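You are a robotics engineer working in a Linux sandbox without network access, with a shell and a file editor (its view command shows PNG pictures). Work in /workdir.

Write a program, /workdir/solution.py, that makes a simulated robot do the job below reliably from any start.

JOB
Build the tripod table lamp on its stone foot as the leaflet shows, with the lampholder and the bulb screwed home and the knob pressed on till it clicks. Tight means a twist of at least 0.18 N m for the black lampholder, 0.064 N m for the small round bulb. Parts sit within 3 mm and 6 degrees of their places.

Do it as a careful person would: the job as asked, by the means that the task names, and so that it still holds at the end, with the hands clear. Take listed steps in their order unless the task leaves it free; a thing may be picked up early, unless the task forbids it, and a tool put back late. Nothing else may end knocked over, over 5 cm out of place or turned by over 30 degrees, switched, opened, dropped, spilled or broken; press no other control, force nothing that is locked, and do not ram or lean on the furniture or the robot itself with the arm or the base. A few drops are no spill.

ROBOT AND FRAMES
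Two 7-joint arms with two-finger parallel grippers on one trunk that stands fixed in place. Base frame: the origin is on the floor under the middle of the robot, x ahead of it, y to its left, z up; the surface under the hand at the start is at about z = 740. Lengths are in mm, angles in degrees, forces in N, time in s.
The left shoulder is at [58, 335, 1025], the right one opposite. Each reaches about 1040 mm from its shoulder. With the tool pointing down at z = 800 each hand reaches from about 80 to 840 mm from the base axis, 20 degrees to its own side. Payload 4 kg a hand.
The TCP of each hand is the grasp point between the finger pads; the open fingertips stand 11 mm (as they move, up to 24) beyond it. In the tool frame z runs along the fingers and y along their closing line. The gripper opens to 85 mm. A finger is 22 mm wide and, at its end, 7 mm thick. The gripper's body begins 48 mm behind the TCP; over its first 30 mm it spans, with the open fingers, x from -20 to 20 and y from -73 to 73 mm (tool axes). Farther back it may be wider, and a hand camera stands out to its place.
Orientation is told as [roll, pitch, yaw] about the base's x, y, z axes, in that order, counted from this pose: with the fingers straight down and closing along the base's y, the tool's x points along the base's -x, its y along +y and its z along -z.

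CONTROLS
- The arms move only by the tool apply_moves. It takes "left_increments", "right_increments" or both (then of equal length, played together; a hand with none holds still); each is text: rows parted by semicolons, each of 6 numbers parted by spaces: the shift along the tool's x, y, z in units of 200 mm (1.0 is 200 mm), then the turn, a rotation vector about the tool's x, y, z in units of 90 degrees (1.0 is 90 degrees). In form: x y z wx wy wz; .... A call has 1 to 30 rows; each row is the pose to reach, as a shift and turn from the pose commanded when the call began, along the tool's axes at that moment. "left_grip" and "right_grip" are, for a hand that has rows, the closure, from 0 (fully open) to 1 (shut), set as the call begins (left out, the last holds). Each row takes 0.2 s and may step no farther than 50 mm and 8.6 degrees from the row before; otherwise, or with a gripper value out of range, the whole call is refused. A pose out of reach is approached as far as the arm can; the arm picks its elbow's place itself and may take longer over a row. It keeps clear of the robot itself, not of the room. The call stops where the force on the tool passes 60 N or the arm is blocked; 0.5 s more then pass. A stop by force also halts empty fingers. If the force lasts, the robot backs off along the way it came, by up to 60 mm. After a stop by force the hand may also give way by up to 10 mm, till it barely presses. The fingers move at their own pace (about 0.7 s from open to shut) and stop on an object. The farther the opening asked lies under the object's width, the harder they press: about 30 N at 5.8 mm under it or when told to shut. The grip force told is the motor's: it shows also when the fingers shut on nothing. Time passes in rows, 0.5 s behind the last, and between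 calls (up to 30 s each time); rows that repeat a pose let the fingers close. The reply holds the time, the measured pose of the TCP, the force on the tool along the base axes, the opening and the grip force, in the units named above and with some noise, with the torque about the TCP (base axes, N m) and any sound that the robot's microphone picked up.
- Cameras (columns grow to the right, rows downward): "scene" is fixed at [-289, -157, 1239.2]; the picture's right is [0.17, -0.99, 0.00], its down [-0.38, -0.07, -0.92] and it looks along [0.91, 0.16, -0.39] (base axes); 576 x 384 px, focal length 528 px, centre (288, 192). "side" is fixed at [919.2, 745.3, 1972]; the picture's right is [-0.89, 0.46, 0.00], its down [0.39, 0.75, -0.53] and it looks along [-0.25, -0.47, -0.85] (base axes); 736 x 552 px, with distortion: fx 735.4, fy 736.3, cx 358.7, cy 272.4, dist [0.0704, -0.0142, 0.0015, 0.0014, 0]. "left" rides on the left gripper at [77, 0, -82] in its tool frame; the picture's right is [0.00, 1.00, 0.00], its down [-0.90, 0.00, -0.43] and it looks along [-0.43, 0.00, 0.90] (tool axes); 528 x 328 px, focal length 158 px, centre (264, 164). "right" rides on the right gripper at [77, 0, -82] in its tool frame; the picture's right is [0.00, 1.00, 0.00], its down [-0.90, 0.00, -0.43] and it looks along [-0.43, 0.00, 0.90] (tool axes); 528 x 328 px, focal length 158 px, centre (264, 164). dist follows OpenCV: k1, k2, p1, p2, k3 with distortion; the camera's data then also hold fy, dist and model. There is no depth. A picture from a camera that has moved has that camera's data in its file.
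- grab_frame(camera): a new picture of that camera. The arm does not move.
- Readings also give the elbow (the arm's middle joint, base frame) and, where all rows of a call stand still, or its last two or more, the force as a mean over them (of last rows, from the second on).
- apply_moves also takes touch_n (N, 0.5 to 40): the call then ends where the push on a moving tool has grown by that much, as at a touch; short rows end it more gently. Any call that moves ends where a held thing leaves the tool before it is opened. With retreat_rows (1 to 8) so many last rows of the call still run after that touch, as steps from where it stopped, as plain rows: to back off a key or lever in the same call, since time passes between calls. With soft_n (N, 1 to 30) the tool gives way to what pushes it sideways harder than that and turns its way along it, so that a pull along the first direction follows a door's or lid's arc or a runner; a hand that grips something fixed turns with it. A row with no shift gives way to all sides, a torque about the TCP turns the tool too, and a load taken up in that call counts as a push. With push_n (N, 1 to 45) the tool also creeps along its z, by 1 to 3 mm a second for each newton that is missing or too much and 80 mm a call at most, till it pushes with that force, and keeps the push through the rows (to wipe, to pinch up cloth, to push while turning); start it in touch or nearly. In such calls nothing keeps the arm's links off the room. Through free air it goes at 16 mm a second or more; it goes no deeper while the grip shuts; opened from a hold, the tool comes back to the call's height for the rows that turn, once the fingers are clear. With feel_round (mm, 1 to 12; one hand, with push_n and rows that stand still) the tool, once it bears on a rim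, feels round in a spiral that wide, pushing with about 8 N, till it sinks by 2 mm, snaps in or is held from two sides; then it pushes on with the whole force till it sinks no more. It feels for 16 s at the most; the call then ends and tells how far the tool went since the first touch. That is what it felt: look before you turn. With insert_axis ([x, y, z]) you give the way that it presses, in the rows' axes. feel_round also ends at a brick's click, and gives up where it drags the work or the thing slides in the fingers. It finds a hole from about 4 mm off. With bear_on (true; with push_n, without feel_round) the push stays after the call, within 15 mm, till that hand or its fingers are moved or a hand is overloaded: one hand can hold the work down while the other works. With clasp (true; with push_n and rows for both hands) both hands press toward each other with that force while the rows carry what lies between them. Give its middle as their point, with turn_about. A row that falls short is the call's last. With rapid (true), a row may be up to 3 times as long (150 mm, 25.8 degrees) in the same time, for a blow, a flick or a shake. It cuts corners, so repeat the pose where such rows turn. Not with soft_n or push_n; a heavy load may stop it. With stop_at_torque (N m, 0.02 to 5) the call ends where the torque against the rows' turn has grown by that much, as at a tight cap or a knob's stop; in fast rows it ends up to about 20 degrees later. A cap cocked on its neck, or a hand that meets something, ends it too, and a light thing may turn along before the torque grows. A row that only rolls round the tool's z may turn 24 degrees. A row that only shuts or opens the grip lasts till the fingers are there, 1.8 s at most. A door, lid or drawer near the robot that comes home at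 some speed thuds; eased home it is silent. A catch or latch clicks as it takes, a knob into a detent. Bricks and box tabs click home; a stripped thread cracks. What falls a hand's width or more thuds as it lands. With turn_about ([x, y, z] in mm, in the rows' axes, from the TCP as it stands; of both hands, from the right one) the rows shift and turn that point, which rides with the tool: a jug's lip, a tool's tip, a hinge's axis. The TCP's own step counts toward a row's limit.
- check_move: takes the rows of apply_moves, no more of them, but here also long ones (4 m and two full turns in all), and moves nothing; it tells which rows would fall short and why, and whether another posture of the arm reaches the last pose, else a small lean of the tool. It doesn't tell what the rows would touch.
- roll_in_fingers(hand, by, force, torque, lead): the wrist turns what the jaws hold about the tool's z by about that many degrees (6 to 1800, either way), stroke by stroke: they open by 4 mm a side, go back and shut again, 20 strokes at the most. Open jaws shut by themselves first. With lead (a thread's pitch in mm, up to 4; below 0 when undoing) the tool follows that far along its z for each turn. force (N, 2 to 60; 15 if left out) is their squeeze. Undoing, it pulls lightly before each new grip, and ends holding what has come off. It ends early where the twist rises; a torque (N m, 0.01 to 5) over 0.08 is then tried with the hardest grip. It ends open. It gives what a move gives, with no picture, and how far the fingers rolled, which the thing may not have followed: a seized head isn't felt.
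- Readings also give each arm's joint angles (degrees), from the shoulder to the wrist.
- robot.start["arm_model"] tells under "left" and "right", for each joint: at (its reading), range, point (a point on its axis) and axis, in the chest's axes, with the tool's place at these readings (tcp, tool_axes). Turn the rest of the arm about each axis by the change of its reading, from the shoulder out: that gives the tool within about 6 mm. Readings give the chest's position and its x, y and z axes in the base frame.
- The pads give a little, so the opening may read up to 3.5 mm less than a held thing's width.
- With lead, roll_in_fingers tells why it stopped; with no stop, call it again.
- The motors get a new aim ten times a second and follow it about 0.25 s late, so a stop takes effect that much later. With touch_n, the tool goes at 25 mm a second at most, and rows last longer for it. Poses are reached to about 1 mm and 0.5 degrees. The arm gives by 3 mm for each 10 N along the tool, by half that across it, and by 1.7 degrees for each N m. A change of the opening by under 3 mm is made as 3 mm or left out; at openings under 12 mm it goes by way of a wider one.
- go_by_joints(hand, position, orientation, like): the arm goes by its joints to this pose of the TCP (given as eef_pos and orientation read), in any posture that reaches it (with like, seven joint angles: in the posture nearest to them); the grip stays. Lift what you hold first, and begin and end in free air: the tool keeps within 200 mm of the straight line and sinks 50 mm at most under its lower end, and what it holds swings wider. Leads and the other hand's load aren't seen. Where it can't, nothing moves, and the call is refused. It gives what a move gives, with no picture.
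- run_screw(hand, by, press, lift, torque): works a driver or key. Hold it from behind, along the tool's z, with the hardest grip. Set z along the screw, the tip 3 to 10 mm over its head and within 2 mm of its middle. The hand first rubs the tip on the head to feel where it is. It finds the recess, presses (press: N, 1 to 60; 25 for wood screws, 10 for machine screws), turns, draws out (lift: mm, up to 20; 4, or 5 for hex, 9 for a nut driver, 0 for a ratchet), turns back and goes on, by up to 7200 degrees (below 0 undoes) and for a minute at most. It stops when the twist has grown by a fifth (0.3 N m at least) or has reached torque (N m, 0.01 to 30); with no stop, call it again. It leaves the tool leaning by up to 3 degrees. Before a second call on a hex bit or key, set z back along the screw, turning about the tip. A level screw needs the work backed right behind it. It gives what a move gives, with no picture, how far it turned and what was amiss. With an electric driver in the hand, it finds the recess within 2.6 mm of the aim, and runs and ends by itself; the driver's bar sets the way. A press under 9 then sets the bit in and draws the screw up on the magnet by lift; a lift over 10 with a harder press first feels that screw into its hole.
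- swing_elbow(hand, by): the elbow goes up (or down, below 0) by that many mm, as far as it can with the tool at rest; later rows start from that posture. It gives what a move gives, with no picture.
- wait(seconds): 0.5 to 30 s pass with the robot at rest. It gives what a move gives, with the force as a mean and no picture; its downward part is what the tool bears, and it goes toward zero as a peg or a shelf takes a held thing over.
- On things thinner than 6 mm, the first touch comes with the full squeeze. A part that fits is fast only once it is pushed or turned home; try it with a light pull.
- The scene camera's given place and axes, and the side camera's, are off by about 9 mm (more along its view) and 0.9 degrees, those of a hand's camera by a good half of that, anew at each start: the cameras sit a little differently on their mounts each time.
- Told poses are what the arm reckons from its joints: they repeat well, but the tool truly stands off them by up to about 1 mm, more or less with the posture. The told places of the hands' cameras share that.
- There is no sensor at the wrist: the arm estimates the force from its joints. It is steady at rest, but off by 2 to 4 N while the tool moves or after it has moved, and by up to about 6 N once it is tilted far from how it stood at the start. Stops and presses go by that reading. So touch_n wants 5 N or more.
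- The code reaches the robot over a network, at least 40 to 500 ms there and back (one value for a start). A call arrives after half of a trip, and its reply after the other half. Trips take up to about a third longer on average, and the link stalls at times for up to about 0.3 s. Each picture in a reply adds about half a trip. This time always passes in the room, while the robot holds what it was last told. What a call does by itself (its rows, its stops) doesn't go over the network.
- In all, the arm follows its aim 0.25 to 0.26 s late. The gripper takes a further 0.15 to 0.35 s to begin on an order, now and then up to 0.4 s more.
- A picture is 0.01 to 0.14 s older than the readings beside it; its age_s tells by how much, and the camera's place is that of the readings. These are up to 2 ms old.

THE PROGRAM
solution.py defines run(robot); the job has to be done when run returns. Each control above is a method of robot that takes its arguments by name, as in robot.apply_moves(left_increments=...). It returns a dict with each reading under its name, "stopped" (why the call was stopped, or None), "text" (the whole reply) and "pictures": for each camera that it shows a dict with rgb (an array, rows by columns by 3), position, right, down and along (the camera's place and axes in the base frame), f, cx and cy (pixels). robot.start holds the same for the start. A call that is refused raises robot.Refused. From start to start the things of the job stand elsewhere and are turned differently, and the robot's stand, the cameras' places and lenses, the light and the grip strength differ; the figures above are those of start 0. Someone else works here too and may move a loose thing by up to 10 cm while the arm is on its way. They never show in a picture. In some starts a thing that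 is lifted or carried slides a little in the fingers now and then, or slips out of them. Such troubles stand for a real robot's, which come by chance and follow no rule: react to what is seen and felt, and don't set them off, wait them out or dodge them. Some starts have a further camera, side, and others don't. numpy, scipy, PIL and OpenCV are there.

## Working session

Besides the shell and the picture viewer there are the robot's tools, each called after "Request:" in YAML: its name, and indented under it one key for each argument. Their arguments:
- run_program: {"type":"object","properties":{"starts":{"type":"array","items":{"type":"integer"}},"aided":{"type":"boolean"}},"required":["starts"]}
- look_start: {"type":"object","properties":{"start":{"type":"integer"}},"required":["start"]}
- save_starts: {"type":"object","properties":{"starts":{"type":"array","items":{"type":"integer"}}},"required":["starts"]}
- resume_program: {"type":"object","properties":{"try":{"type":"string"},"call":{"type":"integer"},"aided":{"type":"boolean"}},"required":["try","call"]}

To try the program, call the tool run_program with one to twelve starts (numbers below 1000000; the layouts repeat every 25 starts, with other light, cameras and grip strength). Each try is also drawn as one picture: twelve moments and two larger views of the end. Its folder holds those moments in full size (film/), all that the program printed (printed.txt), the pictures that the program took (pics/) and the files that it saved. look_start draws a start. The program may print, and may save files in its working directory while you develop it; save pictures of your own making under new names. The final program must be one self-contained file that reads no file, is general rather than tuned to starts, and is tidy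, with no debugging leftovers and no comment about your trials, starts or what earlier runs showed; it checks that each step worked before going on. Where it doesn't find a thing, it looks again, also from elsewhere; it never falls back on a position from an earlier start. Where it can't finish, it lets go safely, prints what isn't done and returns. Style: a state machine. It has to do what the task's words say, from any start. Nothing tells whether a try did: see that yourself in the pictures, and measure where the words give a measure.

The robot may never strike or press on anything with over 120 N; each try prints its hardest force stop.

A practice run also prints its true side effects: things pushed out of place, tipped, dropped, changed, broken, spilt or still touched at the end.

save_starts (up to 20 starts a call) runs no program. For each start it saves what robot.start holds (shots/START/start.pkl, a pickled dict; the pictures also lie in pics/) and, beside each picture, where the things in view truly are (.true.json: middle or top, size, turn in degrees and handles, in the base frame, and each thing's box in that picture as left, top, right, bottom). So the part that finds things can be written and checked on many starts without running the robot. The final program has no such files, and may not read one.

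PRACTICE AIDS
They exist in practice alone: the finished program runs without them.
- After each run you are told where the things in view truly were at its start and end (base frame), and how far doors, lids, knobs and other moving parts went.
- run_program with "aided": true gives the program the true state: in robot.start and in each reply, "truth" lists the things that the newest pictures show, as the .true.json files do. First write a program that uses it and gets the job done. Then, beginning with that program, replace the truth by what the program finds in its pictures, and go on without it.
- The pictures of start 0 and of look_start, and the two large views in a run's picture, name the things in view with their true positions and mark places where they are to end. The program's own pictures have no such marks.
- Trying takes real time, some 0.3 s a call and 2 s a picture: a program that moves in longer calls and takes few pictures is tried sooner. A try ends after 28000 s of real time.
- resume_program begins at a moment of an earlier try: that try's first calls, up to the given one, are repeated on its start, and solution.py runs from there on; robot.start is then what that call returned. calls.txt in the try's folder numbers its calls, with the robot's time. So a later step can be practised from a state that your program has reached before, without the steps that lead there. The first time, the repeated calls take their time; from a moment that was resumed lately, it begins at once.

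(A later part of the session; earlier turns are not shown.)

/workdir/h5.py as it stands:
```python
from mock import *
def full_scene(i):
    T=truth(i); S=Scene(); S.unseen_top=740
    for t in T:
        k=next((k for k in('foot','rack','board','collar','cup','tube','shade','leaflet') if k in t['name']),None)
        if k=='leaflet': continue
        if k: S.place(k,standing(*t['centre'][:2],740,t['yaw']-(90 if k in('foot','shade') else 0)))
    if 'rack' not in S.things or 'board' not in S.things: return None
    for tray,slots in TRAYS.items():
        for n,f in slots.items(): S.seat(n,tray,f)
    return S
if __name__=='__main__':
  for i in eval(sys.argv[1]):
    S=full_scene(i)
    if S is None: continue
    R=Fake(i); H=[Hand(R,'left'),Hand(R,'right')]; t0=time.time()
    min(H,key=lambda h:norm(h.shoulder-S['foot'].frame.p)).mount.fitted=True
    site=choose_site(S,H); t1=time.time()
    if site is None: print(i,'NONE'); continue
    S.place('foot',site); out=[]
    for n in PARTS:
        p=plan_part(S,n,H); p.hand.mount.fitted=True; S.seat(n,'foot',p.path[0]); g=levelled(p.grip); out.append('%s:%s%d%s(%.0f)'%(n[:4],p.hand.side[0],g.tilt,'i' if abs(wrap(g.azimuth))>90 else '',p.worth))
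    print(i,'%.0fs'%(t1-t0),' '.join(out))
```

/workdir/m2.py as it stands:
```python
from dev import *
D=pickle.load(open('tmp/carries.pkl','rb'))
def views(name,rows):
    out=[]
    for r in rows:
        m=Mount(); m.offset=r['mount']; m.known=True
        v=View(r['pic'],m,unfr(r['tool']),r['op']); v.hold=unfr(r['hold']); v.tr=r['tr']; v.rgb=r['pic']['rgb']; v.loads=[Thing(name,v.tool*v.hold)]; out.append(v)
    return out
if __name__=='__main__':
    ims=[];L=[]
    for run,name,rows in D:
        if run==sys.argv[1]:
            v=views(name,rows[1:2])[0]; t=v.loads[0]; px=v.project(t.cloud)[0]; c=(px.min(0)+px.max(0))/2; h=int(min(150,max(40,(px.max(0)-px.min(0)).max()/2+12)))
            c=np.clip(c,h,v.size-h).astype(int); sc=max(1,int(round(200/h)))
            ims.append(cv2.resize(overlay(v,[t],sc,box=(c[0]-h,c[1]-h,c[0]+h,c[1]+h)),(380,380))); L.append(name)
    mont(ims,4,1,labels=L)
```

```bash
cd /workdir && cat src/i_job.py && cat hooks.py build.py ed.py lg.sh tr.sh dry2.py
```

```text
# ---------------------------------------------------------------- the job

ATTEMPTS = 6


class Job:
    """The state machine. Each state is a method that gives the next one; a Trouble leads to `recover`."""

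    def __init__(self, robot):
        self.robot, self.fitter = robot, Fitter(robot)
        self.to_do = list(PARTS)
        self.plan = self.trouble = self.origin = None
        self.surveyed = self.sited = False
        self.failures = 0

    def run(self):
        state = self.survey
        while state:
            TAG[0] = state.__name__ + " " + (self.to_do or [""])[0]  #dbg
            checkpoint(self, state)  #dbg
            try:
                state = state()
            except (Trouble, self.robot.Refused) as trouble:
                log("TROUBLE", trouble)  #dbg
                self.trouble, self.failures = trouble, self.failures + 1
                state = None if state == self.give_up else self.recover if self.failures < ATTEMPTS else self.give_up

    @property
    def scene(self):
        return self.fitter.scene

    @property
    def name(self):
        return self.to_do[0]

    def ready(self, hand):
        """Tells whether the hand's camera was calibrated already, and sees to it if not."""
        was_fitted = hand.mount.fitted
        if not was_fitted:
            self.fitter.calibrate(hand)
        return was_fitted

    def survey(self):
        self.fitter.survey()
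        self.surveyed, self.failures = True, 0
        return self.site

    def site(self):
        """Brings the foot to where every step can be done, unless it stands there."""
        site, foot = choose_site(self.scene, self.fitter.hands), self.scene["foot"].frame
        if site is None:
            raise Trouble("there is no place to build the lamp")
        if norm(site.p - foot.p) > 1 or abs(wrap(site.yaw - foot.yaw)) > 1:
            self.plan = plan_shift(self.scene, site, self.fitter.hands)
            self.ready(self.plan.hand)
            self.fitter.shift_foot(self.plan)
        self.sited, self.failures = True, 0
        return self.choose

    def choose(self):
        self.plan = plan_part(self.scene, self.name, self.fitter.hands)
        if self.plan is None:
            raise Trouble("no grip on the %s is in reach and clear" % self.name)
        log("=====", self.name, self.plan.hand.side, levelled(self.plan.grip).tilt, levelled(self.plan.grip).azimuth, self.plan.worth)  #dbg
        return self.take if self.ready(self.plan.hand) else self.choose

    def take(self):
        self.origin = spun(self.scene[self.name].frame, self.plan.spin)
        self.fitter.take(self.name, PARTS[self.name], self.plan)
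        self.plan.hand.rise(30, step=6)
        return self.aim

    def aim(self):
        self.fitter.aim(self.plan)
        return self.insert

    def insert(self):
        self.plan.hand.clicked = False
        self.fitter.insert(self.name, self.plan, 2 if self.failures < 1 else 3)
        return self.fasten

    def fasten(self):
        if self.name in THREADS:
            self.fitter.screw(self.name, self.plan)
        else:
            self.fitter.leave(self.name, self.plan)
        if self.name == "knob":
            self.fitter.press_knob(self.plan.hand)
        return self.check

    def check(self):
        self.fitter.check(self.name, self.plan.hand)
        self.to_do.pop(0)
        self.failures = 0
        return self.choose if self.to_do else self.finish

    def recover(self):
        """Gets clear, looks again for what has moved, and takes the work up where it stands."""
        hand = (self.fitter.busy or self.fitter.hands)[0]
        hand.rest(1.0)
        hand.look()  #dbg
        if not self.surveyed:
            return self.survey
        if hand.load and hand.opening < hand.held_at - 4:
            dropped(self, hand)  #dbg
            return self.give_up
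        if not hand.load:
            hand.set_opening(max(hand.opening, PARTS[self.name].wide))
        if "fell short" in str(self.trouble) or "blocked" in str(self.trouble):
            hand.reset_aim()
            hand.straighten()
        else:
            hand.rise(30)
        if isinstance(self.trouble, Moved):
            self.fitter.search(hand, self.trouble.name)
        if not self.sited:
            return self.site
        if hand.load:
            way = plan_put(self.scene, self.name, hand, hand.hold.inverse())
            if way is None:
                return self.give_up
            self.plan.path = way[1]
            return self.aim
        return self.check if self.scene.base_of(self.name) == "foot" else self.choose

    def finish(self):
        for hand in self.fitter.busy:
            self.fitter.cross(hand, hand.parked())
        print("The lamp is built.")

    def give_up(self):
        print("Not done: %s (%s)." % (", ".join(self.to_do), self.trouble))
        for hand in self.fitter.busy:
            self.fitter.cross(hand, hand.parked())


def run(robot):
    Job(robot).run()
import pickle,time,builtins,os,sys,traceback
np.set_printoptions(precision=2,suppress=True,linewidth=170)
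SHOTS=[]; T0=time.time(); TAG=['']
def log(*a):
    builtins.print('[%d|%d]'%(time.time()-T0,len(SHOTS)),*[('%.2f'%x if isinstance(x,float) else x) for x in a],file=open('log.txt','a'))
def keep(hand,picture):
    SHOTS.append(dict(tag=TAG[0],cam=hand.side,pic=picture,last={k:v for k,v in hand.reply.items() if k not in('pictures','text','truth')},mount=hand.mount.offset.copy(),load=hand.load and (hand.load.name,hand.hold.p,hand.hold.R),known=hand.mount.known))
def dump():
    pickle.dump(SHOTS,open('shots.pkl','wb'))
def note(hand,what=''):
    r=hand.reply; snd=[l for l in r['text'].splitlines() if 'sound' in l.lower() or 'heard' in l.lower()]
    log(what,hand.side,'p',hand.tool.p,'d',hand.tool.p-hand.aim.p,'F',hand.force,'op',hand.opening,'g',hand.read('gripper_force'),'stop',r['stopped'],snd,'J',np.round(hand.read('joint angles')).astype(int),'ease %.0f tw %.0f'%(hand.ease(hand.aim),hand.twist(hand.aim)))
class Traced:
    def __init__(s,robot): s.robot=robot; s.start=robot.start; s.Refused=robot.Refused; s.n=0
    def __getattr__(s,name):
        f=getattr(s.robot,name)
        def call(**k):
            r=f(**k); s.n+=1
            if name=='grab_frame': txt='#%d'%len(SHOTS)
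            else:
                h=k.get('hand') or ('left' if 'left_increments' in k else 'right' if 'right_increments' in k else None)
                a={x:(('%d rows -> '%(y.count(';')+1))+str(np.array([float(q) for q in y.split(';')[-1].split()])*[200,200,200,90,90,90]) if x.endswith('increments') else y) for x,y in k.items()}
                extra=[l for l in r['text'].splitlines() if not l.startswith(('left_','right_','chest','t: ','left joints allow','right joints allow'))]
                txt='%s'%a
                if h and h+'_eef_pos' in r: txt+='\n      => t%s p%s o%s F%s T%s op%s J%s'%(r['t'],r[h+'_eef_pos'],r[h+'_orientation'],r[h+'_wrist_force'],r[h+'_torque'],r[h+'_opening'],np.round(r[h+'_joint angles']).astype(int))
                if extra: txt+='\n      !! '+' | '.join(extra)
            builtins.print(s.n,name,txt,file=open('trace.txt','a'))
            return r
        return call

def start_no():
    try: return int(os.getcwd().split('start')[-1])
    except Exception: return 0

def fr(f): return None if f is None else (f.p,f.R)
def unfr(f): return None if f is None else Frame(*f)
def checkpoint(J,state):
    B=J.fitter; name=state.__name__
    if name not in('site','choose','insert','fasten','recover'): return
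    P=J.plan
    d=dict(n=B.robot.n,state=name,things={k:fr(t.frame) for k,t in B.scene.things.items()},riders={k:(b,fr(f)) for k,(b,f) in B.scene.riders.items()},top=B.scene.unseen_top,
       hands=[dict(aim=(h.aim.p,h.aim.azimuth,h.aim.tilt),mount=(h.mount.offset,h.mount.known,h.mount.fitted),load=h.load and h.load.name,hold=fr(h.hold),first=fr(h.first_hold),seen=h.first_seen and (fr(h.first_seen[0]),)+tuple(h.first_seen[1:]),held_at=h.held_at) for h in B.hands],busy=[h.side for h in B.busy],
       plan=P and (P.worth,P.hand.side,fr(P.grip),P.spin,[fr(f) for f in P.path]),origin=fr(J.origin),trouble=J.trouble and (type(J.trouble).__name__,str(J.trouble),getattr(J.trouble,'name',None)),
       plain={k:v for k,v in J.__dict__.items() if isinstance(v,(bool,int,float,str,list,set))})
    fn='ck_%03d_%s_%s.pkl'%(B.robot.n,name,(J.to_do or [''])[0].replace(' ',''))
    pickle.dump(d,open(fn,'wb'))
    if name in('choose','recover'): dump()
def restore(J,d):
    B=J.fitter; B.scene.unseen_top=d['top']
    for k,f in d['things'].items(): B.scene.place(k,unfr(f))
    B.scene.riders={k:(b,unfr(f)) for k,(b,f) in d['riders'].items()}
    for h,s in zip(B.hands,d['hands']):
        h.aim=Pose(*s['aim']); h.mount.offset,h.mount.known,h.mount.fitted=s['mount']; h.load=s['load'] and Thing(s['load'],Frame()); h.hold=unfr(s['hold']); h.first_hold=unfr(s['first']); h.first_seen=s['seen'] and (unfr(s['seen'][0]),)+tuple(s['seen'][1:]); h.held_at=s['held_at']
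    B.busy=[h for h in B.hands if h.side in d['busy']]; B.robot.n=d['n']; J.__dict__.update(d['plain']); J.origin=unfr(d['origin'])
    if d['plan']: w,side,g,sp,path=d['plan']; J.plan=Plan(w,next(h for h in B.hands if h.side==side),unfr(g),sp,[unfr(f) for f in path])
    if d['trouble']: c,m,n=d['trouble']; J.trouble=Moved(n) if c=='Moved' else globals().get(c,Trouble)(m)
    for h in B.hands: h.rest()
    return getattr(J,d['state'])
def dropped(J,hand):
    c=hand.tool.p.copy(); name=hand.load.name; hand.load=None; log('DROPPED',name,c,hand.reply['text'][-300:])
    hand.set_opening(85); hand.rise(30); J.fitter.look_round(hand,c,380)
def run(robot):
    J=Job(Traced(robot))
    if CK:
        first=restore(J,CK); J.survey=first
    try: J.run()
    except Exception: log(traceback.format_exc())
    log('END',J.to_do); dump()
import glob,sys,re,base64,pickle
final='final' in sys.argv
extra=[a for a in sys.argv[1:] if a.endswith('.py')]
src=''.join(open(f).read() for f in sorted(glob.glob('/workdir/src/*.py')))
if final:
    src=''.join(l for l in src.splitlines(True) if not l.rstrip().endswith('#dbg'))
else:
    src+='\n'+open('/workdir/hooks.py').read()
    ck=[a for a in sys.argv[1:] if a.endswith('.pkl')]
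    src+='\nCK=%s\n'%('pickle.loads(%r)'%open(ck[0],'rb').read() if ck else None)
    if ck: print('resume at call',pickle.load(open(ck[0],'rb'))['n'])
    for e in extra: src+='\n'+open(e).read()
compile(src,'s','exec')
open('/workdir/solution.py','w').write(src)
print(len(src.splitlines()),'lines')
def sub(f,a,b,n=1):
    f='/workdir/src/'+f if '/' not in f else f
    s=open(f).read(); assert s.count(a)>=1,(f,a); open(f,'w').write(s.replace(a,b) if n==0 else s.replace(a,b,n))
#!/bin/bash
sed 's/the force on the tool changed by as much as was asked; the commanded pose now lies on the row.s line, as far along as the tool got/TOUCH/; s/ J \[.*//; s/  */ /g; s/\[ /[/g; s/ \]/]/g' runs/$1/log.txt | grep -v "${2:-zzzz}" | cut -c1-${3:-200}
#!/bin/bash
# tr.sh RUN from to
awk -v a=$2 -v b=$3 '/^[0-9]+ /{n=$1} n>=a && n<=b' runs/$1/trace.txt | grep -v " wait \|grab_frame" | tr '\n' '~' | sed 's/~ *=>/ =>/g; s/~ *!!/ !!/g' | tr '~' '\n' | sed 's/apply_moves//; s/_increments//; s/ T\[[^]]*\]//; s/  */ /g; s/\[ /[/g; s/ \]/]/g; s/the force on the tool changed by as much as was asked; the commanded pose now lies on the row.s line, as far along as the tool got/TOUCH/' | cut -c1-${4:-280}
from dry import *
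fr0=G['find_route']
def fr_(arm,start,goal,skin,heights):
    r=fr0(arm,start,goal,skin,heights)
    if r is None:
        print('NO ROUTE',TAG,'aim',arm.polar(arm.aim),arm.ease(arm.aim),'start',arm.polar(start),arm.ease(start),heights.lift(start,skin),'goal',arm.polar(goal),arm.ease(goal),heights.lift(goal,skin))
        for k,route in enumerate(routes(arm,start,goal,skin)):
            if k<4: print([ (len(s),round(min(arm.ease(p) for p in s)),round(max(heights.lift(p,skin) for p in s))) for s in route[:3] if s])
        raise SystemExit
    return r
G['find_route']=fr_
for i in eval(sys.argv[1]):
    try: dry(i,full_scene(i))
    except SystemExit: pass
```

```bash
cd /workdir && ls runs | tail -20; for s in 103 117 108 112; do echo "== $s"; ./lg.sh 022_start$s "confirm\|find\|cal \|site\|mount\|overview\|shaft" 170 | tail -32; done
```

```text
017_start9
018_start9
019_start9
020_start103
020_start108
020_start109
020_start117
021_start1
021_start117
021_start23
022_start100
022_start103
022_start108
022_start109
022_start112
022_start117
023_start103
023_start108
023_start112
023_start117
== 103
[447|27] SLID
[451|27] try leg 1 [0. 0.] level 25.0 off [0.32 -0.46] F [-1. 0.7 0.]
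[455|27] try leg 1 [0.82 0.47] level 25.5 off [1.02 -0.3] F [-0.2 1.6 -0.9]
[461|27] try leg 1 [-0.82 -0.48] level 11.8 off [-0.72 -0.16] F [-0.1 1.7 0.5]
[465|27] try leg 1 [0. 0.95] level 25.0 off [-0.07 0.44] F [0.2 1.2 -2.3]
[472|27] try leg 1 [-0. -0.95] level 11.6 off [-0.82 -0.23] F [-0.8 2.9 -0.3]
[480|27] try leg 1 [-0.82 0.47] level 11.7 off [-0.14 0.37] F [-0.7 2. -0.7]
[485|27] try leg 1 [0.82 -0.48] level 25.7 off [0.32 -1.54] F [-0.1 2. -0.5]
[488|27] try leg 1 [1.65 0.95] level 25.3 off [1.05 -0.87] F [-0.2 0.5 -0.7]
[494|27] try leg 1 [-1.65 -0.95] level 13.7 off [-0.55 0.68] F [0.7 1.2 -1.]
[499|27] try leg 1 [0. 1.9] level 25.4 off [1.64 1.01] F [-0.4 3. -1.4]
[502|27] try leg 1 [-0. -1.9] level 25.6 off [-0.33 -1.43] F [2.8 3.9 -1.3]
[506|27] try leg 1 [-1.65 0.95] level 24.7 off [-0.17 0.73] F [-0.2 1.2 -0.3]
[510|27] try leg 1 [1.65 -0.95] level 25.5 off [0.56 -2.08] F [-0.6 0.9 -0.6]
[514|27] try leg 1 [0.95 1.65] level 25.1 off [1.96 -0.39] F [-1.2 1.4 -0.9]
[517|27] TROUBLE the left hand was stopped: fell short
[527|29] track leg 1 [-1.16 0.03 1.1] [-0.04 -0.58 -0.] share 0.64/0.79 op 0.0
[527|29] SLID
[534|30] track leg 1 [-4.42 0.07 6.1] [-0.02 -3.16 -0.] share 0.71/0.79 op 0.0
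[534|30] SLID
[538|30] TROUBLE the left hand was stopped: fell short
[548|32] track leg 1 [-3.65 -0.13 2.99] [0.02 -2.22 -0.] share 0.58/0.79 op 0.0
[548|32] SLID
[554|33] track leg 1 [-4.17 0.06 5.43] [-0.02 -2.79 -0.] share 0.68/0.79 op 0.0
[554|33] SLID
[557|33] TROUBLE the left hand was stopped: fell short
[568|35] track leg 1 [-1.21 -0.1 1.09] [0. -0.6 -0.] share 0.64/0.79 op 0.0
[568|35] SLID
[574|36] track leg 1 [-5.63 0.04 5.92] [0.01 -3.48 -0.] share 0.66/0.79 op 0.0
[574|36] SLID
[578|36] TROUBLE the left hand was stopped: fell short
[583|36] END ['leg 1', 'leg 2', 'leg 3', 'collar', 'bead', 'sleeve', 'cup', 'holder', 'cover', 'bulb', 'tube', 'shade']
== 117
[1625|71] try collar [1.65 0.95] level 162.6 off [0.45 1.82] F [-2. -0.4 0.1]
[1630|71] try collar [-1.65 -0.95] level 162.0 off [-0.92 -1.65] F [-1. 0.4 0.4]
[1636|71] try collar [0. 1.9] level 162.5 off [-0.81 1.] F [-1.5 0.9 0.2]
[1641|71] try collar [-0. -1.9] level 162.1 off [0.92 -1.05] F [-0.2 -0.7 -0.8]
[1647|71] try collar [-1.65 0.95] level 162.1 off [-2.04 -0.06] F [-0.6 -0.4 -0.8]
[1658|71] try collar [1.65 -0.95] level 129.2 off [4.13 -0.25] F [-0.1 -3.8 -0.2]
[1669|71] try collar [0.95 1.65] level 162.7 off [-0.51 1.44] F [-0.4 -1.3 -1.5]
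[1675|71] try collar [-0.95 -1.65] level 162.5 off [-0.16 -2.41] F [-1.9 0.3 -0.1]
[1680|71] try collar [-0.95 1.65] level 162.4 off [-2.61 1.02] F [-2.2 -0.3 0.9]
[1686|71] try collar [0.95 -1.65] level 162.2 off [1.98 -1.08] F [-0.6 -1.5 -0.4]
[1693|71] try collar [-1.9 0.] level 162.2 off [-1.36 -1.41] F [-0.7 -0.6 -1.4]
[1698|71] try collar [1.9 -0.] level 162.5 off [2.16 -0.01] F [-2.5 -1. -0.8]
[1703|71] try collar [2.47 1.42] level 162.9 off [1.27 2.33] F [-1.8 -0.9 -0.4]
[1709|71] try collar [-2.47 -1.43] level 162.5 off [-0.03 -2.41] F [-1.4 -0.4 -1.]
[1714|71] try collar [0. 2.85] level 162.3 off [-1.85 2.59] F [-1.2 1.1 0.4]
[1726|71] try collar [-0. -2.85] level 128.9 off [3.77 -1.51] F [0.3 -2.1 -0.3]
[1735|71] try collar [-2.47 1.42] level 162.2 off [-2.72 -0.66] F [-2.2 -0.8 -0.5]
[1740|71] try collar [2.47 -1.43] level 162.9 off [3.17 0.42] F [-1.6 -0.6 -0.2]
[1746|71] try collar [1.83 2.18] level 162.8 off [0.85 2.08] F [-0.1 -0.1 -0.6]
[1753|71] try collar [-1.83 -2.18] level 162.0 off [-0.25 -2.61] F [-0.6 -0.3 -0.3]
[1760|71] try collar [-0.97 2.68] level 162.7 off [-2.24 1.23] F [-1.4 -0.9 -1.1]
[1765|71] try collar [0.97 -2.68] level 162.6 off [2.94 -1.42] F [-1.3 -0.5 0.]
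[1771|71] try collar [-2.81 0.49] level 162.4 off [-2.46 -1.34] F [-1.6 -0.3 -1.1]
[1777|71] try collar [2.81 -0.49] level 163.2 off [2.65 0.81] F [-1.5 0.8 -0.1]
[1781|71] try collar [0.97 2.68] level 162.7 off [-1.14 2.66] F [-2. -0.4 1.4]
[1786|71] try collar [-0.97 -2.68] level 162.9 off [0.9 -2.72] F [-1. 0.2 0.3]
[1792|71] try collar [-1.83 2.18] level 162.3 off [-3.45 1.15] F [-1.2 -0.4 0.4]
[1798|71] try collar [1.83 -2.18] level 158.9 off [4.65 -1.07] F [2.3 -3. -1.3]
[1804|71] try collar [-2.81 -0.49] level 162.5 off [-2.14 -1.75] F [-1.4 0. -0.8]
[1809|71] try collar [2.81 0.49] level 163.1 off [1.7 2.5] F [-2.3 -0.5 0.]
[1810|71] TROUBLE the collar does not go in
[1819|71] END ['collar', 'bead', 'sleeve', 'cup', 'holder', 'cover', 'bulb', 'tube', 'shade']
== 108
[2067|101] try tube [-1.65 -0.95] level 175.7 off [1.15 -2.28] F [4.2 -2.5 1.7]
[2083|101] try tube [0. 1.9] level 176.0 off [1.5 0.61] F [2.6 -2.2 0.8]
[2096|101] try tube [-0. -1.9] level 175.6 off [1.96 -1.5] F [1.8 -1.1 2.8]
[2113|101] try tube [-1.65 0.95] level 176.0 off [1.98 0.2] F [3.3 -3.3 -1.5]
[2116|101] TROUBLE the left hand was stopped: fell short
[2139|103] track tube [-3.5 0.1 3.22] [-0.06 1.45 0.] share 0.50/0.80 op -0.8
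[2139|103] SLID
[2141|104] track tube [-4.38 0.33 7.13] [-0.12 2.1 -0.] share 0.46/0.80 op -0.8
[2141|104] SLID
[2161|104] try tube [0. 0.] level 175.8 off [0.66 -0.37] F [3.1 -2.5 1.9]
[2174|104] try tube [0.82 0.47] level 175.8 off [0.86 1.06] F [1.3 -1.6 0.8]
[2189|104] try tube [-0.82 -0.48] level 175.6 off [0.64 -1.61] F [2.7 -3.3 1.5]
[2205|104] try tube [0. 0.95] level 176.0 off [0.08 0.94] F [3.8 -2. 2.9]
[2220|104] try tube [-0. -0.95] level 175.5 off [1.38 -0.54] F [1.8 -1.2 1.8]
[2232|104] try tube [-0.82 0.47] level 175.8 off [0.34 -0.56] F [4.6 -4.2 0.7]
[2243|104] try tube [0.82 -0.48] level 175.5 off [0.97 0.49] F [1.7 -0.5 2.3]
[2252|104] try tube [1.65 0.95] level 175.9 off [0.84 1.51] F [0.3 -1.4 1.3]
[2264|104] try tube [-1.65 -0.95] level 175.6 off [0.6 -1.73] F [1.3 0.5 1.7]
[2278|104] try tube [0. 1.9] level 175.8 off [0.34 1.3] F [1.7 -3.3 2.4]
[2290|104] try tube [-0. -1.9] level 175.5 off [1.88 -1.11] F [1. -2. 2.]
[2303|104] try tube [-1.65 0.95] level 175.6 off [0.85 -0.63] F [2.1 -2.2 0.9]
[2315|104] try tube [1.65 -0.95] level 175.6 off [1.76 -0.23] F [1.6 -2. 1.4]
[2323|104] TROUBLE the left hand was stopped: fell short
[2350|106] track tube [4.13 -0.27 1.28] [-0.14 3.85 0.01] share 0.44/0.80 op -0.8
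[2350|106] SLID
[2353|107] track tube [-0.23 -0.44 5.07] [-0.14 4.69 0.] share 0.68/0.80 op -0.8
[2353|107] SLID
[2367|107] try tube [0. 0.] level 174.1 off [-0.87 -0.3] F [0.8 -0.9 2.2]
[2376|107] try tube [0.82 0.47] level 175.3 off [-0.61 0.02] F [-0.4 -1.2 0.4]
[2389|107] try tube [-0.82 -0.48] level 167.5 off [3.6 -0.56] F [2.1 -0.9 12.6]
[2400|107] TROUBLE the left hand was stopped: fell short
[2407|107] END ['tube', 'shade']
== 112
[414|40] neighbour cover 0.22 72
[414|40] TROUBLE the cover is not where it was
[454|45] track leg 2 [-2.86 -0.18 -0.3] [0.07 -1.03 0.] share 0.73/0.82 op 0.0
[454|45] SLID
[461|46] track leg 2 [-3.79 -0.24 0.29] [0.04 -1.54 0.] share 0.99/0.82 op 0.0
[461|46] SLID
[467|46] try leg 2 [0. 0.] level 24.9 off [0.12 -0.51] F [1. 0.8 4.2]
[473|46] try leg 2 [0.82 0.47] level 24.7 off [0.78 -0.66] F [0.5 1.5 1.9]
[480|46] try leg 2 [-0.82 -0.48] level 28.7 off [-1.05 -0.61] F [1. 1.4 3.3]
[487|46] try leg 2 [0. 0.95] level 27.6 off [-0.86 -0.02] F [0.1 2. 2.7]
[494|46] try leg 2 [-0. -0.95] level 27.7 off [-1.01 -0.35] F [0.9 4. 2.1]
[500|46] try leg 2 [-0.82 0.47] level 27.5 off [-1.42 -0.7] F [0.2 0.9 2.2]
[506|46] try leg 2 [0.82 -0.48] level 27.0 off [0.22 -0.79] F [0.2 2. 1.7]
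[514|46] try leg 2 [1.65 0.95] level 11.7 off [-0.1 -1.07] F [0.1 1. 2.5]
[520|46] try leg 2 [-1.65 -0.95] level 26.5 off [-0.26 0.65] F [0.3 1.9 2.4]
[528|46] try leg 2 [0. 1.9] level 12.0 off [0.3 0.15] F [-1.1 -0.2 2.9]
[535|46] try leg 2 [-0. -1.9] level 26.7 off [-0.01 -1.37] F [0.8 2.9 1.2]
[541|46] try leg 2 [-1.65 0.95] level 26.7 off [-0.34 0.91] F [-0.3 1.4 2.2]
[544|46] TROUBLE the left hand was stopped: fell short
[552|47] TROUBLE the left hand was stopped: fell short
[567|49] track leg 2 [-4.71 -0.27 1.92] [0.08 -2.44 -0.] share 0.65/0.82 op 0.0
[567|49] SLID
[575|50] track leg 2 [-6.16 -0.24 3.13] [0.05 -3.26 -0.] share 0.70/0.82 op 0.0
[575|50] SLID
[580|50] TROUBLE the left hand was stopped: fell short
[588|51] TROUBLE the left hand was stopped: fell short
[604|53] track leg 2 [-2.98 0.3 3.28] [-0.08 -1.84 0.01] share 0.40/0.82 op 0.0
[604|53] SLID
[612|54] track leg 2 [-8.33 -0.11 4.2] [-0. -4.29 0.] share 0.67/0.82 op 0.0
[612|54] SLID
[617|54] TROUBLE the left hand was stopped: fell short
[625|54] END ['leg 2', 'leg 3', 'collar', 'bead', 'sleeve', 'cup', 'holder', 'cover', 'bulb', 'tube', 'shade']
```

```bash
cd /workdir && cat m8.py | head -60; cat dry.py
```

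```text
from m2 import *
def describe(v,h):
    sh=v.loads[0].shape; mid=(sh.cloud.min(0)+sh.cloud.max(0))/2; az=heading(bearing(v.tool.R[:,1])+90)
    m=(v.tool*h).out(mid)-(v.tool*v.hold).out(mid); b=(v.tool*h).p-(v.tool*v.hold).p
    return m@az,m[2],turn_of(h.R@v.hold.R.T)[1],b@az
for run,name,rows in D:
    if not re.match(sys.argv[1],run) or not re.match(sys.argv[2],name) or len(rows)<3: continue
    V=views(name,rows[:11]); t=time.time(); M=Imprint(V[1],V[1].loads[0]); l1='';l2=''; h=V[1].hold; slid=False
    t0=np.mean([v.tr for v in V[:2]],0) if V[0].tr else None
    for v in V[2:]:
        v.hold=V[1].hold; d,m=M.slide(v,h)
        if m>(2.5 if slid else 6): h=d*h; slid=True
        x=describe(v,h); l1+=('%3.0f %2.0f b%4.1f %2d|'%(*x[1:],m))
        if v.tr: l2+='%3.0f %2.0f (%2.0f)    |'%tuple((np.array(v.tr)-t0)[[1,2,0]])
    if slid or (l2 and np.abs(np.array([v.tr for v in V if v.tr])-t0).max()>1.7):
        print('%6s %-6s'%(run,name),l1); 
        if l2: print(' '*13,l2)
print((time.time()-t)/len(V))
from h5 import *
import dev,types
G=dev.__dict__
class Fake2(Fake):
    Refused=KeyError
    def apply_moves(s,**k):
        r=Fake.apply_moves(s,**k); r['stopped']=None; r['text']='snap' if k.get('touch_n',0)>30 else ''
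        for h in('left','right'):
            if h+'_increments' in k:
                rows=np.array([[float(x) for x in q.split()] for q in k[h+'_increments'].split(';')])
                assert len(rows)<=30
                P=np.vstack([np.zeros(3),rows[:,:3]*200]); Rs=[EYE]+[turn(q*90) for q in rows[:,3:]]
                assert np.linalg.norm(np.diff(P,axis=0),axis=1).max()<50 and max(norm(turn_of(a.T@b)) for a,b in zip(Rs,Rs[1:]))<8.6
                s.calls=getattr(s,'calls',0)+1
                s.T=getattr(s,'T',0)+0.5+(np.maximum(0.2,np.linalg.norm(np.diff(P,axis=0),axis=1)/25).sum() if 'touch_n' in k else 0.2*len(rows))
            if k.get(h+'_grip',0)==1: r[h+'_opening']=s.width
        return r
    def roll_in_fingers(s,**k): s.r=dict(s.r,text='fingers rolled: 1500.0',stopped=TIGHT); return s.r
    def go_by_joints(s,**k): s.r=dict(s.r,stopped=None); s.r[k['hand']+'_eef_pos']=np.array(k['position']); s.r[k['hand']+'_orientation']=k['orientation']; return s.r
    def wait(s,**k): s.r['stopped']=None; return s.r
def dry(i,S,verbose=False):
    R=Fake2(i); R.width=0; J=Job(R); B=J.fitter
    out=[]
    G['log']=(lambda *a: print(*a)) if verbose else (lambda *a: out.append(a) if a[0] in('TROUBLE',) else None)
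    G['checkpoint']=lambda *a:None; G['note']=lambda *a:None; G["dropped"]=lambda *a:None
    Hand.look=lambda s:None; Hand.track_load=lambda s,v:None; Hand.hold_in=lambda s,v,g:(g,1.0); Hand.measured=lambda s:s.aim if hasattr(s,'aim') else Arm.measured(s)
    g0=G.setdefault('grasp0',Hand.grasp)
    def grasp(s,t,w): R.width=w; g0(s,t,w); R.width=0
    Hand.grasp=grasp
    B.confirm=lambda *a:None; B.mind_neighbours=lambda *a:None; G['seat_camera']=lambda v:None; G['fit']=lambda *a,**k:None; G['support']=lambda *a,**k:(1.0,50); G['turn_by_shaft']=lambda *a:True
    def find(name,views,c,half):
        if name=='leaflet' and name not in S.things: B.scene.place(name,standing(1300,-900,740,0)); return True
        B.scene.place(name,S[name].frame)
        for n,f in TRAYS.get(name,{}).items(): B.scene.seat(n,name,f)
        return True
    B.find=find; G['scan']=lambda *a:[S['foot'].frame]; G['likeness']=lambda *a:np.array([1.0])
    p0=B.probe
    def probe(h,m,d): l=p0(h,m,d); return l+(8 if norm((m.p-B.scene['foot'].frame.p)[:2])>4 and h.load.name=='holder' else 0)
    B.probe=probe
    t0=time.time(); J.run(); f=B.scene['foot'].frame; f0=S['foot'].frame
    print(i,'left',J.to_do,out,'calls',R.calls,'sim %.0fs cpu %.0fs'%(R.T,time.time()-t0),'foot moved %.0f %.0f'%(norm(f.p-f0.p),wrap(f.yaw-f0.yaw)),flush=True)
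if __name__=='__main__':
    for i in eval(sys.argv[1]):
        S=full_scene(i)
        if S: dry(i,S,len(sys.argv)>2)
```

```bash
cd /workdir && for s in 103 117 108 112; do echo "== $s"; ./lg.sh 022_start$s "confirm\|find\|cal \|site\|mount\|overview\|shaft\|SLID" 130 | awk '/try/{c++; if(c>3) next} /=====/{c=0} {print}' | grep -v "pressed\|check" | head -70 | grep -v "grasp" | tail -22; done; python3 m8.py "022" "." | cut -c1-200
```

```text
== 103
[185|20] track leg 1 [3.53 0.18 -1.86] [-0.06 2.38 -0.01] share 0.69/0.79 op 0.0
[191|21] track leg 1 [-4.24 0.13 4.93] [-0.04 -2.79 -0.] share 0.83/0.79 op 0.0
[196|21] try leg 1 [0. 0.] level 28.2 off [-0.65 -0.32] F [0.8 1. -1.5]
[199|21] try leg 1 [0.82 0.47] level 28.0 off [0.83 -0.16] F [-0.1 0.6 -2.6]
[202|21] try leg 1 [-0.82 -0.48] level 27.8 off [-1.1 0.21] F [-0.7 -0.3 -2.3]
[272|21] TROUBLE the leg 1 does not go in
[278|23] track leg 1 [0.64 0.25 0.34] [-0.07 0.38 -0.] share 0.79/0.79 op 0.0
[284|24] track leg 1 [0.58 -0.14 0.31] [0.01 0.42 0.] share 0.87/0.79 op 0.0
[436|24] TROUBLE the leg 1 does not go in
[441|26] track leg 1 [0.6 0.2 -0.43] [-0.06 0.45 -0.] share 0.65/0.79 op 0.0
[447|27] track leg 1 [1.69 -0.19 -1.64] [0.02 1.34 0.] share 0.92/0.79 op 0.0
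[517|27] TROUBLE the left hand was stopped: fell short
[527|29] track leg 1 [-1.16 0.03 1.1] [-0.04 -0.58 -0.] share 0.64/0.79 op 0.0
[534|30] track leg 1 [-4.42 0.07 6.1] [-0.02 -3.16 -0.] share 0.71/0.79 op 0.0
[538|30] TROUBLE the left hand was stopped: fell short
[548|32] track leg 1 [-3.65 -0.13 2.99] [0.02 -2.22 -0.] share 0.58/0.79 op 0.0
[554|33] track leg 1 [-4.17 0.06 5.43] [-0.02 -2.79 -0.] share 0.68/0.79 op 0.0
[557|33] TROUBLE the left hand was stopped: fell short
[568|35] track leg 1 [-1.21 -0.1 1.09] [0. -0.6 -0.] share 0.64/0.79 op 0.0
[574|36] track leg 1 [-5.63 0.04 5.92] [0.01 -3.48 -0.] share 0.66/0.79 op 0.0
[578|36] TROUBLE the left hand was stopped: fell short
[583|36] END ['leg 1', 'leg 2', 'leg 3', 'collar', 'bead', 'sleeve', 'cup', 'holder', 'cover', 'bulb', 'tube', 'shade']
== 117
[447|45] ===== collar left 25.00 0.00 -2.30
[458|47] TROUBLE the collar is not where it was
[474|54] ===== collar left 25.00 0.00 -1.93
[495|58] track collar [-3.32 0.09 2.22] [-0.01 -1.51 -0.] share 0.94/0.94 op 0.0
[500|59] track collar [-2.98 0.1 2.04] [-0.02 -1.91 -0.] share 0.75/0.94 op 0.0
[512|59] try collar [0. 0.] level 112.7 off [0.24 -0.69] F [-0.8 -0.2 0.4]
[520|59] try collar [0.82 0.47] level 161.0 off [0.4 1.23] F [-1.6 0.7 -0.4]
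[532|59] try collar [-0.82 -0.48] level 112.7 off [0.34 -1.35] F [-2.3 0.1 0.4]
[803|59] TROUBLE the collar does not go in
[811|61] track collar [-4.38 0.12 1.86] [-0.02 -2.17 -0.] share 0.83/0.94 op 0.0
[816|62] track collar [-3.56 0.24 1.38] [-0.03 -0.64 0.] share 0.70/0.94 op 0.0
[1144|62] TROUBLE the collar does not go in
[1151|64] track collar [-4.04 0.11 1.86] [-0.02 -1.36 -0.] share 0.97/0.94 op 0.0
[1155|65] track collar [-3.98 0.2 1.92] [-0.02 -1.18 -0.] share 0.79/0.94 op 0.0
[1510|65] TROUBLE the collar does not go in
[1517|67] track collar [-3.56 0.23 0.9] [-0.03 -1.57 -0.] share 0.97/0.94 op 0.0
[1522|68] track collar [-3.74 0.29 1.14] [-0.02 -1.86 -0.] share 0.72/0.94 op 0.0
[1555|68] TROUBLE the left hand was stopped: fell short
[1576|70] track collar [-2.02 0.3 -0.3] [-0.04 0.25 0.] share 0.56/0.94 op 0.0
[1581|71] track collar [-1.98 0.21 -0.5] [-0.02 -0.05 0.] share 0.54/0.94 op 0.0
[1810|71] TROUBLE the collar does not go in
[1819|71] END ['collar', 'bead', 'sleeve', 'cup', 'holder', 'cover', 'bulb', 'tube', 'shade']
== 108
[587|74] track holder [-0.27 0.22 1.23] [-0.03 2.52 0.] share 0.95/0.90 op 0.0
[593|74] rim 170.10
[602|74] try holder [0. 0.] level 165.0 off [-0.45 0.07] F [-2.6 -0.4 5.5]
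[665|74] rolled 720.00 None [628. -83.7 943.7]
[736|74] rolled 1440.00 None [628.6 -83.8 941.9]
[765|74] rolled 1528.00 it turns too hard, or the strokes slip, at about 0.30 N m [628.7 -82.9 942.3]
[779|74] rolled 1530.00 the twist at the wrist rose to the torque asked for [628.8 -83.1 942.4]
[782|75] ===== cover left 25.00 0.00 -4.50
[807|79] track cover [0.24 -0.5 -3.55] [0.03 1. 0.] share 0.67/0.96 op -0.4
[810|80] track cover [0.16 -0.4 -2.95] [0.02 2.16 -0.] share 0.67/0.96 op -0.4
[822|80] try cover [0. 0.] level 158.6 off [0.84 -0.48] F [3. -2.3 5.3]
[827|81] ===== bulb right 0.00 0.00 -1.91
[850|85] track bulb [0.11 -0.15 -0.11] [0.01 0.03 0.] share 0.78/0.91 op 0.0
[852|86] track bulb [0.08 -0.19 0.13] [0.02 0.03 0.] share 0.68/0.91 op 0.0
[861|86] try bulb [0. 0.] level 184.5 off [0.5 -0.11] F [1.1 0.2 5.4]
[931|86] rolled 720.00 None [628.2 -83.4 979.2]
[976|86] rolled 1071.00 the twist at the wrist rose to the torque asked for [628.7 -83. 977.8]
[979|87] ===== tube left 35.00 0.00 -4.42
[1001|91] track tube [0.09 -0.21 -0.13] [0.2 -0.01 -0.] share 0.86/0.80 op 0.0
[1003|92] track tube [0.27 0.05 0.08] [-0. 0.14 0.] share 0.74/0.80 op 0.0
[1012|92] try tube [0. 0.] level 169.9 off [-0.04 -0.29] F [1.4 -0.8 1.6]
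[1020|92] try tube [0.82 0.47] level 170.0 off [0.14 0.83] F [2.1 -2.1 1.3]
== 112
[370|34] track leg 1 [-0.94 -0.04 -0.31] [-0. -0.04 -0.] share 0.67/0.58 op 0.0
[378|35] track leg 1 [-0.2 -0.02 -0.38] [0. 0.19 -0.] share 0.65/0.58 op 0.0
[386|35] try leg 1 [0. 0.] level 7.2 off [-1.03 0.46] F [1. 2.8 8.2]
[391|36] ===== leg 2 left -15.00 0.00 -16.24
[414|40] track leg 2 [3. -0.05 -1.76] [0.02 2.15 0.] share 0.96/0.82 op 0.0
[414|40] neighbour cover 0.22 72
[414|40] TROUBLE the cover is not where it was
[454|45] track leg 2 [-2.86 -0.18 -0.3] [0.07 -1.03 0.] share 0.73/0.82 op 0.0
[461|46] track leg 2 [-3.79 -0.24 0.29] [0.04 -1.54 0.] share 0.99/0.82 op 0.0
[467|46] try leg 2 [0. 0.] level 24.9 off [0.12 -0.51] F [1. 0.8 4.2]
[473|46] try leg 2 [0.82 0.47] level 24.7 off [0.78 -0.66] F [0.5 1.5 1.9]
[480|46] try leg 2 [-0.82 -0.48] level 28.7 off [-1.05 -0.61] F [1. 1.4 3.3]
[544|46] TROUBLE the left hand was stopped: fell short
[552|47] TROUBLE the left hand was stopped: fell short
[567|49] track leg 2 [-4.71 -0.27 1.92] [0.08 -2.44 -0.] share 0.65/0.82 op 0.0
[575|50] track leg 2 [-6.16 -0.24 3.13] [0.05 -3.26 -0.] share 0.70/0.82 op 0.0
[580|50] TROUBLE the left hand was stopped: fell short
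[588|51] TROUBLE the left hand was stopped: fell short
[604|53] track leg 2 [-2.98 0.3 3.28] [-0.08 -1.84 0.01] share 0.40/0.82 op 0.0
[612|54] track leg 2 [-8.33 -0.11 4.2] [-0. -4.29 0.] share 0.67/0.82 op 0.0
[617|54] TROUBLE the left hand was stopped: fell short
[625|54] END ['leg 2', 'leg 3', 'collar', 'bead', 'sleeve', 'cup', 'holder', 'cover', 'bulb', 'tube', 'shade']Traceback (most recent call last):
  File "/workdir/m8.py", line 18, in <module>
    print((time.time()-t)/len(V))
                       ^
NameError: name 't' is not defined
```

```bash
cd /workdir && grep -n "#27\|#26" runs/022_start103/trace.txt; n=$(grep "grab_frame #26" runs/022_start103/trace.txt | cut -d' ' -f1); ./tr.sh 022_start103 $n $((n+26)) 260
```

```text
868:434 grab_frame #26
1049:519 grab_frame #27
435 {'left': '2 rows -> [-9.43 -0.04 17.66 0. 0. 0.01]'} => t663.9 p[473.0, 407.7, 867.7] o[0.6, -24.5, -137.6] F[-0.7, 1.4, -0.6] op9.9 J[-24 42 -9 85 -5 75 -24]
436 {'touch_n': 7, 'left': '1 rows -> [-1.69 0. -3.62 0. 0. 0.]'} => t664.7 p[472.4, 407.8, 871.3] o[0.6, -24.7, -137.6] F[-0.6, 1.8, -1.0] op9.9 J[-24 42 -9 84 -6 76 -24]
437 {'left': '2 rows -> [1.69 0. 3.62 0. 0. 0.]'} => t665.8 p[472.6, 407.6, 866.9] o[0.5, -24.7, -137.6] F[-0.3, 2.0, -0.6] op9.9 J[-24 43 -9 85 -5 75 -24]
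438 {'left': '2 rows -> [-0.12 -2.67 4.05 0. 0. 0.]'} => t666.9 p[469.3, 408.1, 863.5] o[0.5, -24.7, -137.6] F[0.2, 1.0, -0.3] op9.9 J[-24 42 -9 86 -5 74 -24]
439 {'left': '2 rows -> [1.59 -0.07 2.8 0. 0. 0.]'} => t668.0 p[469.6, 408.1, 860.3] o[0.5, -24.7, -137.6] F[-0.2, 0.6, -0.6] op9.9 J[-24 43 -9 86 -5 74 -24]
440 {'touch_n': 7.0, 'left': '11 rows -> [4.28 -0.27 9.06 0. 0. 0.]'} => t669.6 p[469.9, 408.3, 860.3] o[0.6, -24.7, -137.6] F[-1.0, 0.7, 0.0] op9.9 J[-24 43 -9 86 -5 74 -24] !! stopped in row 5 (left hand): TOUCH
441 {'left': '3 rows -> [-3.81 0. -8.14 0. 0. 0.]'} => t670.9 p[469.9, 409.0, 869.3] o[0.6, -24.6, -137.6] F[-1.5, 0.9, -1.0] op9.9 J[-24 42 -9 85 -6 75 -24]
442 {'left': '2 rows -> [3.08 2.96 0.68 0. 0. 0.]'} => t671.9 p[473.8, 407.7, 867.5] o[0.5, -24.7, -137.6] F[-1.2, 1.1, -0.4] op9.9 J[-24 43 -9 84 -6 75 -24]
443 {'left': '2 rows -> [0.11 -3.21 4.6 0. 0. 0.]'} => t673.0 p[470.3, 409.6, 862.7] o[0.6, -24.7, -137.6] F[-0.3, 1.2, 0.4] op9.9 J[-24 43 -9 85 -6 74 -24]
444 {'left': '1 rows -> [0.51 0.43 2.43 0. 0. 0.]'} => t673.9 p[470.0, 408.4, 860.8] o[0.6, -24.7, -137.6] F[-0.5, 0.8, -0.7] op9.9 J[-24 43 -9 86 -6 74 -24]
445 {'touch_n': 7.0, 'left': '11 rows -> [4.88 -0.25 9.33 0. 0. 0.]'} => t675.6 p[470.3, 408.9, 860.8] o[0.6, -24.7, -137.6] F[-0.2, 1.6, -0.9] op9.9 J[-24 43 -9 86 -6 74 -24] !! stopped in row 6 (left hand): TOUCH
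446 {'left': '3 rows -> [-3.59 0. -7.68 0. 0. 0.]'} => t676.9 p[470.0, 408.9, 869.4] o[0.6, -24.6, -137.6] F[-0.3, 0.7, -1.4] op9.9 J[-24 42 -9 85 -6 75 -24]
447 {'left': '2 rows -> [1.29 2.36 1.41 0. 0. 0.]'} => t678.0 p[472.1, 407.6, 867.2] o[0.5, -24.7, -137.6] F[-1.0, -0.2, -1.1] op9.9 J[-24 42 -9 85 -6 75 -24]
448 {'left': '2 rows -> [-0.5 -2.54 4.56 0. 0. 0.]'} => t679.0 p[468.4, 408.3, 864.0] o[0.6, -24.7, -137.5] F[1.9, 0.5, -0.6] op9.9 J[-24 42 -9 86 -6 74 -24]
449 {'left': '2 rows -> [1.44 0.38 3.43 0. 0. 0.]'} => t680.1 p[468.9, 407.8, 859.7] o[0.6, -24.7, -137.6] F[2.1, 2.8, 0.9] op9.9 J[-24 43 -9 86 -6 74 -24]
450 {'touch_n': 7.0, 'left': '10 rows -> [3.83 -0.36 8.6 0. 0. 0.]'} => t682.8 p[468.8, 408.0, 850.8] o[0.6, -24.7, -137.5] F[2.3, 3.4, 0.9] op9.9 J[-24 44 -8 86 -6 73 -24]
451 {'touch_n': 7.0, 'left': '1 rows -> [1.27 0. 2.72 0. 0. 0.]'} => t683.8 p[468.9, 407.7, 847.9] o[0.5, -24.6, -137.6] F[1.4, 2.6, 0.5] op9.9 J[-24 44 -8 87 -6 72 -24]
452 {'touch_n': 7.0, 'left': '6 rows -> [3.81 0. 8.15 0. 0. 0.]'} => t685.2 p[468.9, 407.6, 847.0] o[0.5, -24.6, -137.6] F[-0.1, 1.7, 0.5] op9.9 J[-23 44 -8 87 -6 72 -24] !! stopped in row 4 (left hand): TOUCH
453 {'left': '6 rows -> [-9.43 0. -20.15 0. 0. 0.]'} => t687.1 p[468.2, 408.1, 868.6] o[0.5, -24.6, -137.5] F[2.6, 2.2, -3.5] op9.9 J[-24 42 -8 86 -6 75 -24]
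454 {'left': '2 rows -> [4.65 2.04 -0.16 0. 0. 0.]'} => t688.2 p[472.7, 408.3, 866.8] o[0.5, -24.7, -137.6] F[0.6, 0.9, -1.9] op9.9 J[-23 43 -8 85 -6 75 -24]
455 {'left': '2 rows -> [-0.08 -2.93 3.92 0. 0. 0.]'} => t689.2 p[469.5, 410.1, 863.6] o[0.6, -24.7, -137.6] F[1.3, 1.3, -1.8] op9.9 J[-24 42 -8 85 -6 74 -24]
456 {'left': '2 rows -> [0.86 0.43 3.26 0. 0. 0.]'} => t690.3 p[469.2, 408.8, 860.5] o[0.5, -24.7, -137.6] F[0.5, 1.2, -2.1] op9.9 J[-24 43 -8 86 -6 74 -24]
457 {'touch_n': 7.0, 'left': '11 rows -> [4.78 -0.18 9.04 0. 0. 0.]'} => t691.9 p[469.0, 408.7, 860.3] o[0.6, -24.7, -137.6] F[0.2, 1.2, -2.3] op9.9 J[-24 43 -8 86 -6 74 -24] !! stopped in row 5 (left hand): TOUCH
458 {'left': '3 rows -> [-3.81 0. -8.14 0. 0. 0.]'} => t693.2 p[469.1, 408.9, 869.2] o[0.6, -24.6, -137.6] F[0.0, 1.5, -2.4] op9.9 J[-24 42 -8 85 -6 75 -24]
459 {'left': '2 rows -> [1.72 3.89 1.24 0. 0. 0.]'} => t694.2 p[472.5, 407.3, 867.2] o[0.5, -24.7, -137.6] F[-1.1, 2.1, -1.5] op9.9 J[-23 42 -8 85 -6 75 -24]
460 {'left': '2 rows -> [-0.33 -2.13 4.48 0. 0. 0.]'} => t695.3 p[469.9, 407.4, 863.3] o[0.6, -24.7, -137.6] F[-1.0, 1.4, -0.9] op9.9 J[-23 42 -8 86 -6 74 -24]
```

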